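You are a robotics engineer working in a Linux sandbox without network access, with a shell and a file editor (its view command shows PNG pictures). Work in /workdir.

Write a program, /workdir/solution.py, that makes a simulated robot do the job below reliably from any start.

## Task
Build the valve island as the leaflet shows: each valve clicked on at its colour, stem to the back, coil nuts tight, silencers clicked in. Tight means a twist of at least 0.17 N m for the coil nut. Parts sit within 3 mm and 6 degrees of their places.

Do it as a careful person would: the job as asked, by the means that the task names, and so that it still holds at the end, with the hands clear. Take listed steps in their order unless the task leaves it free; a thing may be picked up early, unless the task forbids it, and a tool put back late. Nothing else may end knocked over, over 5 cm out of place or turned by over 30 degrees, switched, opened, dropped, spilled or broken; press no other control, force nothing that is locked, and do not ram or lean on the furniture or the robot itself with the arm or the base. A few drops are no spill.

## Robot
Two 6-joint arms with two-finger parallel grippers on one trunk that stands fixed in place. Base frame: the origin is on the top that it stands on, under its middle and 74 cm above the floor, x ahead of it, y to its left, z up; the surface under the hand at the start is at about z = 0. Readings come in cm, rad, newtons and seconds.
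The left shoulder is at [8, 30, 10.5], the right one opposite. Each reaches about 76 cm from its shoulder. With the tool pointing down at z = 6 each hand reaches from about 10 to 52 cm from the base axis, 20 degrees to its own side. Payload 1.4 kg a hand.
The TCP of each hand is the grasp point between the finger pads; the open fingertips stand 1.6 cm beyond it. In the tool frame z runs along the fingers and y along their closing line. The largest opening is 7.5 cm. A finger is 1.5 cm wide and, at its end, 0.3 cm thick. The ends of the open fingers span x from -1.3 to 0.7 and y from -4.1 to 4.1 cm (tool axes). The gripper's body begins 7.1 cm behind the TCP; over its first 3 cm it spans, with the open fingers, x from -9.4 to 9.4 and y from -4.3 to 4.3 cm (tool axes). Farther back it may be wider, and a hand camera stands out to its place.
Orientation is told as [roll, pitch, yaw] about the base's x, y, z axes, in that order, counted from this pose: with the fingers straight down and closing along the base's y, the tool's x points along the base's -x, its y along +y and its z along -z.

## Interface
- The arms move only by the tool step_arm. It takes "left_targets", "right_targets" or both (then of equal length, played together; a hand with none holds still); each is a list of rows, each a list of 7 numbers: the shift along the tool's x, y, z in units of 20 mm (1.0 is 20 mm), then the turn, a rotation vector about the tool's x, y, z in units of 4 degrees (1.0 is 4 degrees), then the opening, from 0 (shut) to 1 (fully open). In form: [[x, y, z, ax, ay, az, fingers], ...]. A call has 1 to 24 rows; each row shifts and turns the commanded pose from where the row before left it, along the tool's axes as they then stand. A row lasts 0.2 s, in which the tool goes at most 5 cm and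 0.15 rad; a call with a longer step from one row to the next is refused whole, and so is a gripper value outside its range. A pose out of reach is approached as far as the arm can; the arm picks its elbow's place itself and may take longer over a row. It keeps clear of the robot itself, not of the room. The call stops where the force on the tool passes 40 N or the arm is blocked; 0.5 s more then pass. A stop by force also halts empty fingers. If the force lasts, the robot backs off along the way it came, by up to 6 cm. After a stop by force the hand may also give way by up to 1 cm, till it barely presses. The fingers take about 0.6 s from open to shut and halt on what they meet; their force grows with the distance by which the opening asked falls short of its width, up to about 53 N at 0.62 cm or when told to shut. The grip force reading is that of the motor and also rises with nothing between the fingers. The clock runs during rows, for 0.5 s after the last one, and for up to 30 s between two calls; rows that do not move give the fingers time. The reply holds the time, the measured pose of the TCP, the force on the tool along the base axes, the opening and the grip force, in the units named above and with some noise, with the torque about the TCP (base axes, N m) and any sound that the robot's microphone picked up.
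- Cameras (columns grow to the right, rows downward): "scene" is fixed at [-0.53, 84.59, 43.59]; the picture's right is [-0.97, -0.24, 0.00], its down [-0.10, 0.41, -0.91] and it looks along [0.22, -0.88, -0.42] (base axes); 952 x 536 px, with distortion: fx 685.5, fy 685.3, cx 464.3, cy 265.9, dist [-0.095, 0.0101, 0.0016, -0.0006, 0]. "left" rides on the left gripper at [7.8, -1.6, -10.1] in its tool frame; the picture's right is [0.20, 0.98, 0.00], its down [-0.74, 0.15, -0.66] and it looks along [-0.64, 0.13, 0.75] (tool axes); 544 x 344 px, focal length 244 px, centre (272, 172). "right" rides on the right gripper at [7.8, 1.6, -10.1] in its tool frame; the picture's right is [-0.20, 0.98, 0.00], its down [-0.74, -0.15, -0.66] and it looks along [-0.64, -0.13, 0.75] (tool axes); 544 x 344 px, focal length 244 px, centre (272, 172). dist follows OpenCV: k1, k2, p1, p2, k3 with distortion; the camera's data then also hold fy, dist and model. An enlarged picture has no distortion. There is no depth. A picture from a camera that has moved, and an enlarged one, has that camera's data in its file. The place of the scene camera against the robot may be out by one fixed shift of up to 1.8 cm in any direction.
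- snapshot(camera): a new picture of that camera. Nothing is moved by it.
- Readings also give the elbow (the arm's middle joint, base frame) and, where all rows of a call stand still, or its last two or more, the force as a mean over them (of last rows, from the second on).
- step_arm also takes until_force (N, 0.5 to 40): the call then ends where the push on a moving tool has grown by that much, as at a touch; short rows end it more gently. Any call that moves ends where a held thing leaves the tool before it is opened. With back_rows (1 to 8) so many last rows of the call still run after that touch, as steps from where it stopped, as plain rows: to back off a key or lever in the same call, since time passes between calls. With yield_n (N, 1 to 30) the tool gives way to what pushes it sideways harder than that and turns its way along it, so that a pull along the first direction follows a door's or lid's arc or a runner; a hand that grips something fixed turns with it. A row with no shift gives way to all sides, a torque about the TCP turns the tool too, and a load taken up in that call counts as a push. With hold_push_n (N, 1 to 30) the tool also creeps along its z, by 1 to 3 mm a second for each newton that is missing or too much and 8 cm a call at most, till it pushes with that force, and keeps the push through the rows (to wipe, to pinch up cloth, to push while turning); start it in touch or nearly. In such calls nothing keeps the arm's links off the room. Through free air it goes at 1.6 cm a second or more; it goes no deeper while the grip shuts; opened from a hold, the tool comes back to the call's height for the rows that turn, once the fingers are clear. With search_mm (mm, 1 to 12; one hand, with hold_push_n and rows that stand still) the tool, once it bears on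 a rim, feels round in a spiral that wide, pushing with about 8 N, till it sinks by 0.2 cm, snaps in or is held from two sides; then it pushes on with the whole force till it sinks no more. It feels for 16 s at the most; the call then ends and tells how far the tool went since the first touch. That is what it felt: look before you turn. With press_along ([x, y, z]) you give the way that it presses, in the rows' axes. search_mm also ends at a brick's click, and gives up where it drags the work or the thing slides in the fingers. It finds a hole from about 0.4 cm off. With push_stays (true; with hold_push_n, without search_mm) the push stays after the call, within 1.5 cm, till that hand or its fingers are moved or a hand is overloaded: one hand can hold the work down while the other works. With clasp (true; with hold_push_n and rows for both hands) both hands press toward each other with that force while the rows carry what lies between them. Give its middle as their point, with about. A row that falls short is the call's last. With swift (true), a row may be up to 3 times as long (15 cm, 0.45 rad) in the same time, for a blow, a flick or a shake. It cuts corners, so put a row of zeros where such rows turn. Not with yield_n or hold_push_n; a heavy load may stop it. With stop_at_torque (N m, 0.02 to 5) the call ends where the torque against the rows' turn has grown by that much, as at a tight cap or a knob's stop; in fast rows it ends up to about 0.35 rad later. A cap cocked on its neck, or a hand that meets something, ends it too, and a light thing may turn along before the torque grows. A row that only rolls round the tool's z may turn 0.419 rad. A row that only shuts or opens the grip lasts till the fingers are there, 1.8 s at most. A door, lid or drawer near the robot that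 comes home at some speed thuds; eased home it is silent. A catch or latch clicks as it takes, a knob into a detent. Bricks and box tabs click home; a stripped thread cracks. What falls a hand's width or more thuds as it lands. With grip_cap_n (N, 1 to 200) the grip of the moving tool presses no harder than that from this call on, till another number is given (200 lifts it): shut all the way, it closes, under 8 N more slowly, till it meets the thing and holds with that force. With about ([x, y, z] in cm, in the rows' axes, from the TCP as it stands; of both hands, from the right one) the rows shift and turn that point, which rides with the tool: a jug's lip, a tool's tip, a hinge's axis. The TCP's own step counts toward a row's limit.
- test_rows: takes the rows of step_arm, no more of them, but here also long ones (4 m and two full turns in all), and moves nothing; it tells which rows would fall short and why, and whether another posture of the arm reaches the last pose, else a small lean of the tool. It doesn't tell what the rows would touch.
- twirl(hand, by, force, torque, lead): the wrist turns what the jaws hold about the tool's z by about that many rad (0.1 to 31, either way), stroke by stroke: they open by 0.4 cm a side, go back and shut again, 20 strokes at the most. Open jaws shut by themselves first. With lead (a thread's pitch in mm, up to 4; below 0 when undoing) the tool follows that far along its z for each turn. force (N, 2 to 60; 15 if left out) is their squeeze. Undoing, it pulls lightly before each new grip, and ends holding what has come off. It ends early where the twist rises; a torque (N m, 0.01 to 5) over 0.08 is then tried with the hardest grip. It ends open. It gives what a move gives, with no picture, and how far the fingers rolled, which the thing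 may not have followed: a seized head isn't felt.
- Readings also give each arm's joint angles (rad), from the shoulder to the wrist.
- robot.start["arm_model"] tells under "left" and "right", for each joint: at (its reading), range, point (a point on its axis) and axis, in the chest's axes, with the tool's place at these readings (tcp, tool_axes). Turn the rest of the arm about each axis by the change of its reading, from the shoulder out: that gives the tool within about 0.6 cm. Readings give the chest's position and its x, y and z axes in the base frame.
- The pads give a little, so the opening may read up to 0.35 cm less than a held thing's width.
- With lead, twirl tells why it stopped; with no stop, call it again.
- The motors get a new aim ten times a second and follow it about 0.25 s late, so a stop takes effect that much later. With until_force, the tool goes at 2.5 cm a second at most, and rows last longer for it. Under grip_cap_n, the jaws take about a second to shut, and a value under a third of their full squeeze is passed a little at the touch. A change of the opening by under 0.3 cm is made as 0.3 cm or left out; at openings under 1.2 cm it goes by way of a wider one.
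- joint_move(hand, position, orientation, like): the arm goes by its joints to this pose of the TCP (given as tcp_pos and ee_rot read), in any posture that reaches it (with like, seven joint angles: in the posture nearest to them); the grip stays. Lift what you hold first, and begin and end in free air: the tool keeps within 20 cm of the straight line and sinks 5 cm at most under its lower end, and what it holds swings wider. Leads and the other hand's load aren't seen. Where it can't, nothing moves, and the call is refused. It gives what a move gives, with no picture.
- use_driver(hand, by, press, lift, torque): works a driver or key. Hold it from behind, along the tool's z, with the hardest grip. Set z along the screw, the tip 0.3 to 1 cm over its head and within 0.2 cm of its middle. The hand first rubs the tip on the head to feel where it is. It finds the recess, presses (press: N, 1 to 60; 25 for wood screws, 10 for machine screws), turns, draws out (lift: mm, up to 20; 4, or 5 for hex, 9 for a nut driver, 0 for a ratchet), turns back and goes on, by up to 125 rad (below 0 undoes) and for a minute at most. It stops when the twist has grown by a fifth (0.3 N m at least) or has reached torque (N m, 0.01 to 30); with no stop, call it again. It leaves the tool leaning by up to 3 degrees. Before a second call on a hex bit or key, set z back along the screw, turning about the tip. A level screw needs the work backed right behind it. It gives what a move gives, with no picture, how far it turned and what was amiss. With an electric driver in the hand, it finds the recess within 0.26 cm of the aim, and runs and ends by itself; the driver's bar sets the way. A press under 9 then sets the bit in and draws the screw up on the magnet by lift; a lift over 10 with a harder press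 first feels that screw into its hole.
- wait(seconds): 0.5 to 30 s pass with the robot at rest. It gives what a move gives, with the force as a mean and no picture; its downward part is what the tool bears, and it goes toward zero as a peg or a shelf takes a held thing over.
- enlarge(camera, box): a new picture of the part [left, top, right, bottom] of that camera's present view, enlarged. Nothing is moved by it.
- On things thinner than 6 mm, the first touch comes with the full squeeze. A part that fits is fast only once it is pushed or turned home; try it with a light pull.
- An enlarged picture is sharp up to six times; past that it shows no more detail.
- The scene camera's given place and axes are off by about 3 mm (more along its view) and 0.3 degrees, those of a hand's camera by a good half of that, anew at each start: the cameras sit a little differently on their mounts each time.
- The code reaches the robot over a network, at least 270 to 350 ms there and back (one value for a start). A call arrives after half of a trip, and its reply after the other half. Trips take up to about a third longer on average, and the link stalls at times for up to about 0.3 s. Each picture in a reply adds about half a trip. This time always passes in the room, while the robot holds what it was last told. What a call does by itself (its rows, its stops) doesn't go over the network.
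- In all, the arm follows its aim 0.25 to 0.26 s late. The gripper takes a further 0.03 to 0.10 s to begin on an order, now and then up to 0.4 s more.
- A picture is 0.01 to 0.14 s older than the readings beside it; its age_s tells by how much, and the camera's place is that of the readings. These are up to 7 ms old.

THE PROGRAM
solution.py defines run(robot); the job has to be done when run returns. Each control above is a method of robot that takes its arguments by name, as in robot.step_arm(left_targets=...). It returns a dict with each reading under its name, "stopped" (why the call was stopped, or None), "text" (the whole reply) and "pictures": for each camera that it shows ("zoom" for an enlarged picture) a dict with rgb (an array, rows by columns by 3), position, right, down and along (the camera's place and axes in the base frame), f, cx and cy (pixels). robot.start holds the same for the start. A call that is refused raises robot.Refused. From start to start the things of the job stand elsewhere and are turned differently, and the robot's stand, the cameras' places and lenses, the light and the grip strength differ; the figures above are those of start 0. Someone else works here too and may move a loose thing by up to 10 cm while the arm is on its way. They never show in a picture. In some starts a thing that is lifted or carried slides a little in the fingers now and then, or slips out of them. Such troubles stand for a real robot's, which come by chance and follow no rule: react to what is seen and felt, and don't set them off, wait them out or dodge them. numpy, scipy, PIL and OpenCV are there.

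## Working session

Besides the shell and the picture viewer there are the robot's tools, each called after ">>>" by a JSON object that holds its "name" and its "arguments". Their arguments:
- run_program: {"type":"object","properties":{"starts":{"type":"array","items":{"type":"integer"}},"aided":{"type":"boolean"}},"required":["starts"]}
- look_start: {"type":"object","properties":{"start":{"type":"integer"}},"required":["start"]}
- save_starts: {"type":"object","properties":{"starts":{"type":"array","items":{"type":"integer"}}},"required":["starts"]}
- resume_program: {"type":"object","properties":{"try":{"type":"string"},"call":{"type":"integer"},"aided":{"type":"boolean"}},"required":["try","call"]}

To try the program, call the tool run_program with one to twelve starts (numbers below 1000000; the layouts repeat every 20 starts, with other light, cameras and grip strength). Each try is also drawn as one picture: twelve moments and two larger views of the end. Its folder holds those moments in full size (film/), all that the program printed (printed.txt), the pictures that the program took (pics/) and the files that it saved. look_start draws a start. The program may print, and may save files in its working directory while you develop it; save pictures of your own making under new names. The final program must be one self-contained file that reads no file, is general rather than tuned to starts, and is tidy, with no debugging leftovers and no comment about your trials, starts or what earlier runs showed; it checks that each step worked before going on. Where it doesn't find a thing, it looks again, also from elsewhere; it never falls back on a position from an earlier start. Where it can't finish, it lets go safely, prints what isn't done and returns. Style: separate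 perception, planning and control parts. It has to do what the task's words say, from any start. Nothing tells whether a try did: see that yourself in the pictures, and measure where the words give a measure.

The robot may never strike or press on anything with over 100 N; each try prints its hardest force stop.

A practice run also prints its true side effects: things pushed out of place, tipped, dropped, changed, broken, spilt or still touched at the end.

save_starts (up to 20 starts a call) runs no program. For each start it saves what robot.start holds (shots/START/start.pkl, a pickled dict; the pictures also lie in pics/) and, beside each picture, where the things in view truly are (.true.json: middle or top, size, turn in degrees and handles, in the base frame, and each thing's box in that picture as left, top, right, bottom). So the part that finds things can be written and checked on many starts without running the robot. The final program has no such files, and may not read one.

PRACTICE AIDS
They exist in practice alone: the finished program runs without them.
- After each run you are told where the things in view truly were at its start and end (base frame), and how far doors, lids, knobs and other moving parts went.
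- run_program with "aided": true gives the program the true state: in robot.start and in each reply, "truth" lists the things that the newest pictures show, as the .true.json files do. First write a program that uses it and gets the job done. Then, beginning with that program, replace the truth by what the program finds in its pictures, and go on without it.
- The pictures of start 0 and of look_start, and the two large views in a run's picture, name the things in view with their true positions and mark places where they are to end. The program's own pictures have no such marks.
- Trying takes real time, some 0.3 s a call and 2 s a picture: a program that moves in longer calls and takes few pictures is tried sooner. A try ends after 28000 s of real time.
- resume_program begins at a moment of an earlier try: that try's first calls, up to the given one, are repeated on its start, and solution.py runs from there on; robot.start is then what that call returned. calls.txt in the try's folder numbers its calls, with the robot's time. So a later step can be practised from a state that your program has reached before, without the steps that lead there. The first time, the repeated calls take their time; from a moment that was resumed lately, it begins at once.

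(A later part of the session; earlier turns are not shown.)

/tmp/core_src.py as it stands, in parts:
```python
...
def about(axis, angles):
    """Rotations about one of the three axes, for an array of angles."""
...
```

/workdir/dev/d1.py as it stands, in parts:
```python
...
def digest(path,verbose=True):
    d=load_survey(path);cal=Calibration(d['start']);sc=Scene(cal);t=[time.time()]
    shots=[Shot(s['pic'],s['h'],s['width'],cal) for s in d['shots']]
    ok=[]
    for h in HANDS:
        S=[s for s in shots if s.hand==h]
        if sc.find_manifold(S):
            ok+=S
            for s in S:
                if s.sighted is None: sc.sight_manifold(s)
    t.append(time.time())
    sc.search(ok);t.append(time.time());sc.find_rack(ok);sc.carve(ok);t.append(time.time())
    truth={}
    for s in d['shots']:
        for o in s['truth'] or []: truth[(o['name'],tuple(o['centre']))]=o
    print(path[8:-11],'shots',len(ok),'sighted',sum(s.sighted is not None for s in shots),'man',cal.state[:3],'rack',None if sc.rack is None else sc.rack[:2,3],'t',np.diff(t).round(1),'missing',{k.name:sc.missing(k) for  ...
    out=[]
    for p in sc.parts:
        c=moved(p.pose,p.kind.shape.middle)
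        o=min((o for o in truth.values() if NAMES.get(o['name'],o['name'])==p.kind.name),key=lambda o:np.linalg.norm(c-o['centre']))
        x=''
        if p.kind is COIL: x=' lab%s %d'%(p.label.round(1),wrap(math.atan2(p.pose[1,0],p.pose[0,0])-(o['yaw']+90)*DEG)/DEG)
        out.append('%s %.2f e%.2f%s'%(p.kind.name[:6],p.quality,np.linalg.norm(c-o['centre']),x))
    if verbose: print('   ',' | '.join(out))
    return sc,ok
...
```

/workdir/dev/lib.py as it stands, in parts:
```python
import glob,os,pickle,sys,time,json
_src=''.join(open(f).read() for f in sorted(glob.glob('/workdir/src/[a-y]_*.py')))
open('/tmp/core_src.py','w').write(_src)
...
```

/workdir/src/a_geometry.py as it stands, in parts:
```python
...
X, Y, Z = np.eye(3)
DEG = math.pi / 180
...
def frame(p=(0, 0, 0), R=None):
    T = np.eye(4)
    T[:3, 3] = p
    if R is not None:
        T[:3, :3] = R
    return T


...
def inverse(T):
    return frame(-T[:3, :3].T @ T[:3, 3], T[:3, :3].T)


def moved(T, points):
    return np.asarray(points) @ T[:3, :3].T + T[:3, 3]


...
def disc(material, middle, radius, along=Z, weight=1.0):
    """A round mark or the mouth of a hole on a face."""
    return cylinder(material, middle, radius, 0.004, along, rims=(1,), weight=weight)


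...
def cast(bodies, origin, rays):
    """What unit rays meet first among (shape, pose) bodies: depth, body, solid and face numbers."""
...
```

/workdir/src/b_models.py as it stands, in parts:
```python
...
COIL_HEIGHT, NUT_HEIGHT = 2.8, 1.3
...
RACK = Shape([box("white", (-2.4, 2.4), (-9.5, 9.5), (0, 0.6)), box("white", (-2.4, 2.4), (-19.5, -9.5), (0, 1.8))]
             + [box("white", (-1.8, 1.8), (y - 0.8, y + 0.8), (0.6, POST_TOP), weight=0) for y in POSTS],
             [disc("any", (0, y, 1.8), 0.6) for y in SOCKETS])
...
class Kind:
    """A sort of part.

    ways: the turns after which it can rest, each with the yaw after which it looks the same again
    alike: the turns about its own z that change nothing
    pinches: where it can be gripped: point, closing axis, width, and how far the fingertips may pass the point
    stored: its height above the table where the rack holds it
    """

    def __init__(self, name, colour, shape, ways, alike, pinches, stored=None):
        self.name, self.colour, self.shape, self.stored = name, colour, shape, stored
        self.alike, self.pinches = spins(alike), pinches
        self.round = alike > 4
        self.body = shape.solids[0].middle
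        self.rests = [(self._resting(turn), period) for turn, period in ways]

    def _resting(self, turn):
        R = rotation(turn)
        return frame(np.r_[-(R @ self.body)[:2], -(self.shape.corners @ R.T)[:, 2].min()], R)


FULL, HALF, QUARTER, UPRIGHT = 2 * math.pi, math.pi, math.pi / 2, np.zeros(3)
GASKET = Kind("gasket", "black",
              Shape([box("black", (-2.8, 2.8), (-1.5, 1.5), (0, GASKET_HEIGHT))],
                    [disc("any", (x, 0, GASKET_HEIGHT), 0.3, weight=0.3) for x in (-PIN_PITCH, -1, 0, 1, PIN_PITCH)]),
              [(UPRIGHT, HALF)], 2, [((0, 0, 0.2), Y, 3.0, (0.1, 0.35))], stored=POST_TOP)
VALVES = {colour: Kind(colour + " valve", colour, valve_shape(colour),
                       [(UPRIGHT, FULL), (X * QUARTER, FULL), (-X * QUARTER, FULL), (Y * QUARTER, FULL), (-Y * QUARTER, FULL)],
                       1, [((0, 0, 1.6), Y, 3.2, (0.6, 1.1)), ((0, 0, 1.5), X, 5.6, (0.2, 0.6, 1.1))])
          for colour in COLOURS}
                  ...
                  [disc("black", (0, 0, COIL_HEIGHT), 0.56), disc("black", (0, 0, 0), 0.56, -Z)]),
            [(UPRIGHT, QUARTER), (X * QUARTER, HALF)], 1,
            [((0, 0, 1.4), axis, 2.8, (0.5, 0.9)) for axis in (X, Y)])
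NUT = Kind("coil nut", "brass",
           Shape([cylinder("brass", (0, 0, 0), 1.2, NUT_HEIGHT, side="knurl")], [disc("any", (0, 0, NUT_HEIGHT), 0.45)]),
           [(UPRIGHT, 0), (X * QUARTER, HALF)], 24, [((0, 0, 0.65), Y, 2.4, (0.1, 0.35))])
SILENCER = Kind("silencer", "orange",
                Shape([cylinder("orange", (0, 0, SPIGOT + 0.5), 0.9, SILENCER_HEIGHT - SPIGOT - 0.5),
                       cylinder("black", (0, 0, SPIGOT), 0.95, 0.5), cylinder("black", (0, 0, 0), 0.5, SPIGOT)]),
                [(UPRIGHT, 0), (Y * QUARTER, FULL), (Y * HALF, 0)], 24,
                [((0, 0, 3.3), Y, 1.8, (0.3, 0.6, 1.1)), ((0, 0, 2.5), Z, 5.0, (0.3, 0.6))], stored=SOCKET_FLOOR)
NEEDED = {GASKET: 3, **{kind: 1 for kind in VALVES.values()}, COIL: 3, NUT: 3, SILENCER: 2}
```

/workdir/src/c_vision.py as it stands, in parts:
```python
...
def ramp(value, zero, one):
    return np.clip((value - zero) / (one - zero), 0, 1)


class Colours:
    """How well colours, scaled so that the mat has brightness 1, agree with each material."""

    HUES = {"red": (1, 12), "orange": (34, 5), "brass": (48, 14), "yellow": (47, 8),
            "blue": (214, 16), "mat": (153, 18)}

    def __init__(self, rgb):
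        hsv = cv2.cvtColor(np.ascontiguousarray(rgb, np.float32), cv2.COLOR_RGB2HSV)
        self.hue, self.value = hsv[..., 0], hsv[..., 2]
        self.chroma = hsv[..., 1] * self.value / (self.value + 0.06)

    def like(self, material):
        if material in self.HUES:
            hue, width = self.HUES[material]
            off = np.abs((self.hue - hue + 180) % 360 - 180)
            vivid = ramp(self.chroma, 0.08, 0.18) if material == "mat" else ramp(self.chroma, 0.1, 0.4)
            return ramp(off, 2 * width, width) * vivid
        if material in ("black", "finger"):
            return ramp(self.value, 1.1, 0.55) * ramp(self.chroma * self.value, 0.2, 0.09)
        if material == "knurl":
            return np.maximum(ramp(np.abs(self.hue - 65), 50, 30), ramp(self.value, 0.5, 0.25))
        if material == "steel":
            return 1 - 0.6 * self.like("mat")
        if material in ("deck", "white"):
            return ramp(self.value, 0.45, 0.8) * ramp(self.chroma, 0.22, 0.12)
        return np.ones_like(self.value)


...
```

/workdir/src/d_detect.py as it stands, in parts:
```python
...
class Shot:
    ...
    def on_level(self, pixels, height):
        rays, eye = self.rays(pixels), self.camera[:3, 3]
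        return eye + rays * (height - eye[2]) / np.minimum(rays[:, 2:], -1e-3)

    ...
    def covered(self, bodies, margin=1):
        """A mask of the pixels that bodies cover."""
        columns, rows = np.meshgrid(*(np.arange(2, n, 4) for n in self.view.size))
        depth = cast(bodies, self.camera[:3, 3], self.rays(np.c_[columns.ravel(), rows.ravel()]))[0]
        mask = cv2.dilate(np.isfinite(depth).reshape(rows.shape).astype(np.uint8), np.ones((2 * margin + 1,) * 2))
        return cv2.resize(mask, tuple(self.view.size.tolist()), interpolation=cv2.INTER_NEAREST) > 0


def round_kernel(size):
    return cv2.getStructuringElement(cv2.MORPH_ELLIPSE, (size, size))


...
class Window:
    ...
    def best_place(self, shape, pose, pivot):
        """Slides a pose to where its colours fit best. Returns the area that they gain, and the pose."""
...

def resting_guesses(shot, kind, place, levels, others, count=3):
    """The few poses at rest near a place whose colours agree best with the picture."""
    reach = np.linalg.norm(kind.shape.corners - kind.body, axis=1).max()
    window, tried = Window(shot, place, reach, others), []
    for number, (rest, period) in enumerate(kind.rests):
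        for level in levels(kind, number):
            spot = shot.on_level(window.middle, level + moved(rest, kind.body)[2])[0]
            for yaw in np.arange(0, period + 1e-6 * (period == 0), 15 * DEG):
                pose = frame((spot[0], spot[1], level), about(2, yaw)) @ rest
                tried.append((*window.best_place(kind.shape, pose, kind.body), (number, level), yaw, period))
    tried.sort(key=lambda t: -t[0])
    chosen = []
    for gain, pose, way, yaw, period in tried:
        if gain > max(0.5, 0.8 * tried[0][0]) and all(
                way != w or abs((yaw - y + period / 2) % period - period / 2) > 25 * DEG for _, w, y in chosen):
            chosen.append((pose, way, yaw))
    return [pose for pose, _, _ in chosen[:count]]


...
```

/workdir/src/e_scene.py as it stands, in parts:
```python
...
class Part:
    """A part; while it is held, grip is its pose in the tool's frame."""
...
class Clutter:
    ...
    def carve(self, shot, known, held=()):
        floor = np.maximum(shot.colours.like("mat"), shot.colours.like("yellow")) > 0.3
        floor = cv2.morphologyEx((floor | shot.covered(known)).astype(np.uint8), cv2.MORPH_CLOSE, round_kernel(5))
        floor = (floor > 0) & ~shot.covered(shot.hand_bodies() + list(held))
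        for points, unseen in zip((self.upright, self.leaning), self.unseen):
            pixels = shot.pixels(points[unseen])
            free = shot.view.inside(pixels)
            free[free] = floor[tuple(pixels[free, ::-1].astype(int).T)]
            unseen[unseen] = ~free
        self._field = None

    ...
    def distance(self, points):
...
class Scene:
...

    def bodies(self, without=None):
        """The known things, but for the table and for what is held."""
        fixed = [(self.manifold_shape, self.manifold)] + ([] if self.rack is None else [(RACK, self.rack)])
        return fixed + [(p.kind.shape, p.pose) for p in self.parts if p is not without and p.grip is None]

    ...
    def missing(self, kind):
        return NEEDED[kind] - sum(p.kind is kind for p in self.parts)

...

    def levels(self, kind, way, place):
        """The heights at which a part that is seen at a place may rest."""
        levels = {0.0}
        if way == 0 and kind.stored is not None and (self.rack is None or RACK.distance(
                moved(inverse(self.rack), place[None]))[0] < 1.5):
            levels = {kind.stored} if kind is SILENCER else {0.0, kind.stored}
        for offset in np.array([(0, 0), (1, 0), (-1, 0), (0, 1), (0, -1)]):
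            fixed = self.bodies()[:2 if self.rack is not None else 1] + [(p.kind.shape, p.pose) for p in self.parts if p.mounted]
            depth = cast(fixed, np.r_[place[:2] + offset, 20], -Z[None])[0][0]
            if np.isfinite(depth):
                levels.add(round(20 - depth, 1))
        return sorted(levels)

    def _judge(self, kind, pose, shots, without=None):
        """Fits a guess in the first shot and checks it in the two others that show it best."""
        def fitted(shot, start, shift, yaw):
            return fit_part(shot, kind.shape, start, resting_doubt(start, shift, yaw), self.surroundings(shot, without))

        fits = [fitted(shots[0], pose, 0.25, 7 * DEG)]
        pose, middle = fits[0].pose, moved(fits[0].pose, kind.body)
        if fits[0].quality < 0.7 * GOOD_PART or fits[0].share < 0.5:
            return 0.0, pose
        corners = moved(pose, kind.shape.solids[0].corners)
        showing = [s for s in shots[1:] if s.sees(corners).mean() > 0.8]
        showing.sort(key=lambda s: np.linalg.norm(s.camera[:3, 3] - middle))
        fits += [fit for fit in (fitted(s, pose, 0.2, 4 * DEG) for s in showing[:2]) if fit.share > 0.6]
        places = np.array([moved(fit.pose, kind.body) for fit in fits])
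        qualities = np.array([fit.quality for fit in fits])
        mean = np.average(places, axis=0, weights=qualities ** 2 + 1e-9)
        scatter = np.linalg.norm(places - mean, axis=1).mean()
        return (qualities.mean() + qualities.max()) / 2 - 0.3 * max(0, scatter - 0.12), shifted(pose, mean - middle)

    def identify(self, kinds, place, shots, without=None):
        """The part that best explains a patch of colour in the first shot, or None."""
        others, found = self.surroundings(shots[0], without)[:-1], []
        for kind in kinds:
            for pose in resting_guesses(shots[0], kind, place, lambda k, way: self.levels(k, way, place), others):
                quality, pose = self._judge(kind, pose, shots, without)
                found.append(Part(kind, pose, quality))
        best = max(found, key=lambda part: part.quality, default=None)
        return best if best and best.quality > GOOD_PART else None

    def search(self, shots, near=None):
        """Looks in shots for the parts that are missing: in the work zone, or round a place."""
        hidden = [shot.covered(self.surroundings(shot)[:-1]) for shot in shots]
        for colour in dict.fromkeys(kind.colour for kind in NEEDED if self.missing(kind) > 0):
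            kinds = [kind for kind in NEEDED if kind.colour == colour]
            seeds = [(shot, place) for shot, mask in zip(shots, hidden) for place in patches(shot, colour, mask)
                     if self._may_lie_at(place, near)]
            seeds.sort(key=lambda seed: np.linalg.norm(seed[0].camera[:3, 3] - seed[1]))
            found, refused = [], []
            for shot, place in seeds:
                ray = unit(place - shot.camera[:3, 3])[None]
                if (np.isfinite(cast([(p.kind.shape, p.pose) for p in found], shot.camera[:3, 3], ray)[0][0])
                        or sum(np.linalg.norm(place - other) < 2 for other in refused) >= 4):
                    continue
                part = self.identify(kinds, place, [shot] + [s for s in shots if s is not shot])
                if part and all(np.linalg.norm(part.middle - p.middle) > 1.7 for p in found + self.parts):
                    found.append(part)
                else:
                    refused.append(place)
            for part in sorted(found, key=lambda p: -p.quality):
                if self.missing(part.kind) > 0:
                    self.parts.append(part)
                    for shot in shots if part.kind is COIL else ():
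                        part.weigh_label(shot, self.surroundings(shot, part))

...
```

View /workdir/v/a.png

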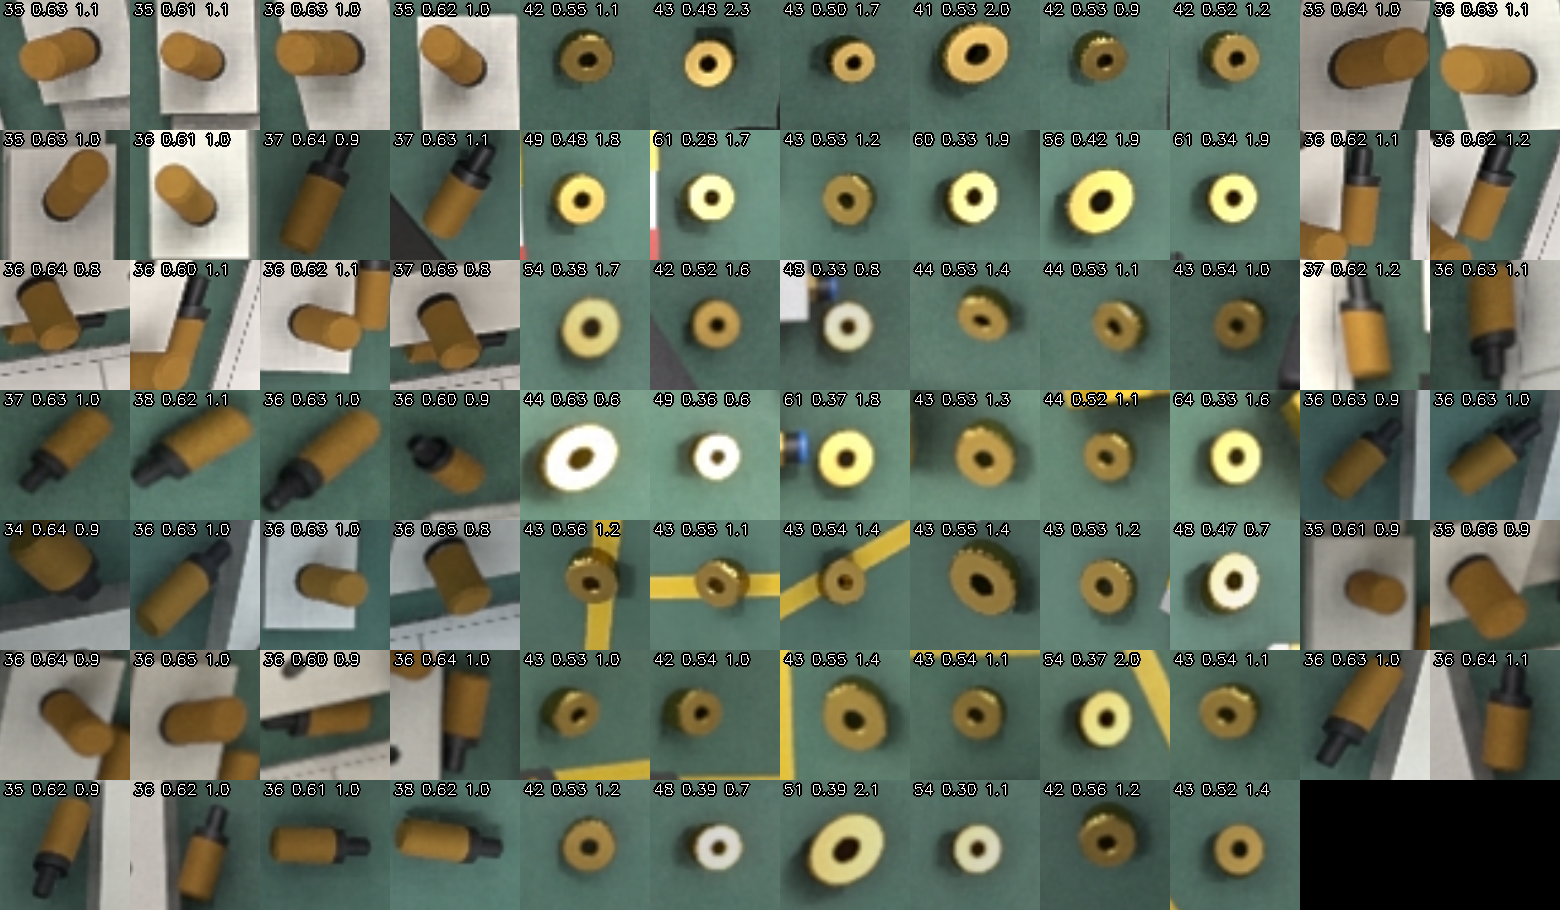

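```bash
cd /workdir; python - <<'E'
def sub(p,a,b,n=1):
    p='/workdir/src/'+p;s=open(p).read();assert s.count(a)>=1,(p,a);open(p,'w').write(s.replace(a,b))
sub('c_vision.py','"orange": (34, 5), "brass": (48, 14)','"orange": (35, 5), "brass": (50, 13)')
sub('c_vision.py','''            return ramp(off, 2 * width, width) * vivid
''','''            glare = ramp(self.value, 1.3, 1.6) * ramp(self.chroma, 0.4, 0.3) if material == "brass" else 0
            return np.maximum(ramp(off, 2 * width, width) * vivid, glare)
        if material == "hole":
            return ramp(self.value, 1.2, 0.7)
''')
sub('b_models.py','[disc("any", (0, 0, NUT_HEIGHT), 0.45)]','[disc("hole", (0, 0, NUT_HEIGHT), 0.45)]')
sub('b_models.py','''    ways: the turns after which it can rest, each with the yaw after which it looks the same again
''','''    ways: the turns after which it can rest, each with the yaw after which it looks the same again
    usual: how many of these ways occur unless it has fallen
''')
sub('b_models.py','''def __init__(self, name, colour, shape, ways, alike, pinches, stored=None):
        self.name, self.colour, self.shape, self.stored = name, colour, shape, stored''','''def __init__(self, name, colour, shape, ways, usual, alike, pinches, stored=None):
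        self.name, self.colour, self.shape, self.usual, self.stored = name, colour, shape, usual, stored''')
sub('b_models.py','[(UPRIGHT, HALF)], 2, [','[(UPRIGHT, HALF)], 1, 2, [')
sub('b_models.py','                       1, [((0, 0, 1.6)','                       3, 1, [((0, 0, 1.6)')
sub('b_models.py','(X * QUARTER, HALF)], 1,\n','(X * QUARTER, HALF)], 1, 1,\n')
sub('b_models.py','(X * QUARTER, HALF)], 24,','(X * QUARTER, HALF)], 1, 24,')
sub('b_models.py','(Y * HALF, 0)], 24,','(Y * HALF, 0)], 2, 24,')
sub('d_detect.py','def resting_guesses(shot, kind, place, levels, others, count=3):','def resting_guesses(shot, kind, place, ways, others, count=3):')
sub('d_detect.py','''    for number, (rest, period) in enumerate(kind.rests):
        for level in levels(kind, number):
            spot = shot.on_level(window.middle, level + moved(rest, kind.body)[2])[0]
            for yaw in np.arange(0, period + 1e-6 * (period == 0), 15 * DEG):
                pose = frame((spot[0], spot[1], level), about(2, yaw)) @ rest
                tried.append((*window.best_place(kind.shape, pose, kind.body), (number, level), yaw, period))
''','''    for number, level in ways:
        rest, period = kind.rests[number]
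        spot = shot.on_level(window.middle, level + moved(rest, kind.body)[2])[0]
        for yaw in np.arange(0, max(period - 0.01, 0.01), 18 * DEG):
            pose = frame((spot[0], spot[1], level), about(2, yaw)) @ rest
            tried.append((*window.best_place(kind.shape, pose, kind.body), (number, level), yaw, period + 1e-6))
''')
sub('d_detect.py','''    return [pose for pose, _, _ in chosen[:count]]''','''    return [(pose, way[0]) for pose, way, _ in chosen[:count]]''')
sub('d_detect.py','''"""The few poses at rest near a place whose colours agree best with the picture."""''','''"""Of the ways of resting (number, level) near a place, the few poses whose colours agree best with the picture."""''')
s=open('/workdir/src/e_scene.py').read()
i=s.index('    def levels(');j=s.index('    def _judge')
s=s[:i]+'''    def _ways(self, kind, place, fallen):
        """The ways in which a part that is seen at a place may rest, each with the height of what carries it."""
        if self.rack is None:
            at_rack = kind is GASKET
        else:
            at_rack = RACK.distance(moved(inverse(self.rack), place[None]))[0] < 2.5
        levels = {0.0}
        if fallen:
            firm = [(p.kind.shape, p.pose) for p in self.parts if p.mounted] + self.fixtures()
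            depths = [cast(firm, place * (1, 1, 0) + offset + 20 * Z, -Z[None])[0][0] for offset in (0, X, -X, Y, -Y)]
            levels |= {round(20 - depth, 1) for depth in depths if np.isfinite(depth)}
        ways = {(n, level) for n in range(len(kind.rests) if fallen else kind.usual) for level in levels}
        if kind is SILENCER or (kind is GASKET and at_rack):
            ways.discard((0, 0.0))
        if at_rack and kind.stored:
            ways.add((0, kind.stored))
        return sorted(ways)

'''+s[j:]
s=s.replace('''    def bodies(self, without=None):
        """The known things, but for the table and for what is held."""
        fixed = [(self.manifold_shape, self.manifold)] + ([] if self.rack is None else [(RACK, self.rack)])
        return fixed + [''','''    def fixtures(self):
        return [(self.manifold_shape, self.manifold)] + ([] if self.rack is None else [(RACK, self.rack)])

    def bodies(self, without=None):
        """The known things, but for the table and for what is held."""
        return self.fixtures() + [''')
s=s.replace('''def identify(self, kinds, place, shots, without=None):''','''def identify(self, kinds, place, shots, fallen, without=None):''')
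s=s.replace('''            for pose in resting_guesses(shots[0], kind, place, lambda k, way: self.levels(k, way, place), others):
                quality, pose = self._judge(kind, pose, shots, without)
                found.append(Part(kind, pose, quality))''','''            for pose, way in resting_guesses(shots[0], kind, place, self._ways(kind, place, fallen), others):
                quality, pose = self._judge(kind, pose, shots, without)
                found.append(Part(kind, pose, quality - (way >= kind.usual) * (0.22 if kind is NUT else 0.04)))''')
s=s.replace('''    def search(self, shots, near=None):
        """Looks in shots for the parts that are missing: in the work zone, or round a place."""''','''    def search(self, shots, wanted=tuple(NEEDED), near=None, fallen=False):
        """Looks in shots for the wanted parts that are missing: in the work zone, or round a place."""''')
s=s.replace('for kind in NEEDED if self.missing(kind) > 0):','for kind in wanted if self.missing(kind) > 0):')
s=s.replace('[shot] + [s for s in shots if s is not shot])','[shot] + [s for s in shots if s is not shot], fallen)')
s=s.replace('''        floor = np.maximum(shot.colours.like("mat"), shot.colours.like("yellow")) > 0.3
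        floor = cv2.morphologyEx((floor | shot.covered(known)).astype(np.uint8), cv2.MORPH_CLOSE, round_kernel(5))
''','''        mat = cv2.morphologyEx((shot.colours.like("mat") > 0.5).astype(np.uint8), cv2.MORPH_OPEN, round_kernel(5))
        tape = (shot.colours.like("yellow") > 0.3) & cv2.dilate(mat, round_kernel(21))
        floor = cv2.morphologyEx(mat | tape | shot.covered(known), cv2.MORPH_CLOSE, round_kernel(5))
''')
open('/workdir/src/e_scene.py','w').write(s)
E
cd dev; sed -i 's/sc.search(ok);t.append(time.time());sc.find_rack(ok);sc.carve(ok)/sc.search(ok,[GASKET]);sc.find_rack(ok);sc.search(ok);t.append(time.time());sc.carve(ok)/' d1.py; sed -i 's/if verbose: print(.*/if verbose: print("   "," | ".join(o.split(" lab")[0] for o in out))/' d1.py; python d1.py '../runs/013_start*/survey.pkl'
```

```text
013_start10 shots 14 sighted 6 man [24.381  7.938  0.005] rack [43.359 13.   ] t [ 2.1 11.3  0.7] missing {'silencer': 1}
    coil 0.92 e0.29 | coil 0.90 e0.07 | gasket 0.73 e0.35 | gasket 0.72 e0.34 | gasket 0.72 e0.36 | coil 0.70 e0.44 | red va 0.77 e0.37 | yellow 0.79 e0.22 | blue v 0.88 e0.20 | coil n 0.86 e0.23 | coil n 0.84 e0.25 | coil n 0.81 e0.29 | silenc 0.63 e0.21
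013_start13 shots 14 sighted 5 man [29.067 -2.163 -0.002] rack [48.005  2.809] t [1.8 8.4 0.6] missing {'silencer': 1}
    coil 0.86 e0.20 | coil 0.85 e0.09 | gasket 0.75 e0.39 | gasket 0.72 e0.32 | gasket 0.71 e0.33 | coil 0.67 e0.45 | red va 0.80 e0.21 | yellow 0.77 e0.29 | blue v 0.81 e0.25 | coil n 0.78 e0.11 | coil n 0.78 e0.12 | coil n 0.72 e0.50 | silenc 0.71 e0.19
013_start16 shots 14 sighted 6 man [29.145  7.928 -0.003] rack [48.48  12.776] t [ 1.2 10.3  0.6] missing {}
    coil 0.89 e0.17 | coil 0.86 e0.37 | gasket 0.75 e0.09 | coil 0.73 e0.19 | gasket 0.67 e0.20 | gasket 0.65 e0.24 | red va 0.79 e0.12 | yellow 0.74 e0.15 | blue v 0.83 e0.22 | coil n 0.79 e0.19 | coil n 0.77 e0.15 | coil n 0.72 e0.15 | silenc 0.69 e0.10 | silenc 0.63 e0.13
013_start19 shots 14 sighted 6 man [29.409 -2.16   0.001] rack [48.021  2.901] t [ 1.7 11.2  0.6] missing {'silencer': 1}
    coil 0.92 e0.09 | coil 0.91 e0.16 | gasket 0.73 e0.09 | coil 0.73 e0.12 | gasket 0.69 e0.15 | gasket 0.68 e0.15 | red va 0.83 e0.18 | yellow 0.64 e0.08 | blue v 0.87 e0.16 | coil n 0.83 e0.14 | coil n 0.83 e0.32 | coil n 0.83 e0.17 | silenc 0.66 e0.06
013_start5 shots 14 sighted 6 man [24.5   -7.356 -0.004] rack [43.605 -2.424] t [ 1.9 12.1  0.7] missing {'silencer': 1}
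    coil 0.84 e0.51 | coil 0.76 e0.34 | coil 0.75 e0.32 | gasket 0.73 e0.37 | gasket 0.72 e0.40 | gasket 0.72 e0.38 | red va 0.75 e0.34 | yellow 0.74 e0.32 | blue v 0.80 e0.40 | coil n 0.80 e0.25 | coil n 0.78 e0.13 | coil n 0.73 e0.44 | silenc 0.72 e0.38
013_start8 shots 14 sighted 6 man [29.072  7.8    0.001] rack [47.777 12.985] t [ 1.9 14.5  0.8] missing {}
    coil 0.92 e0.24 | coil 0.90 e0.16 | coil 0.78 e0.17 | gasket 0.72 e0.52 | gasket 0.70 e0.51 | gasket 0.69 e0.51 | red va 0.78 e0.14 | yellow 0.80 e0.26 | blue v 0.81 e0.19 | coil n 0.85 e0.12 | coil n 0.84 e0.22 | coil n 0.76 e0.11 | silenc 0.76 e0.26 | silenc 0.58 e0.50
```

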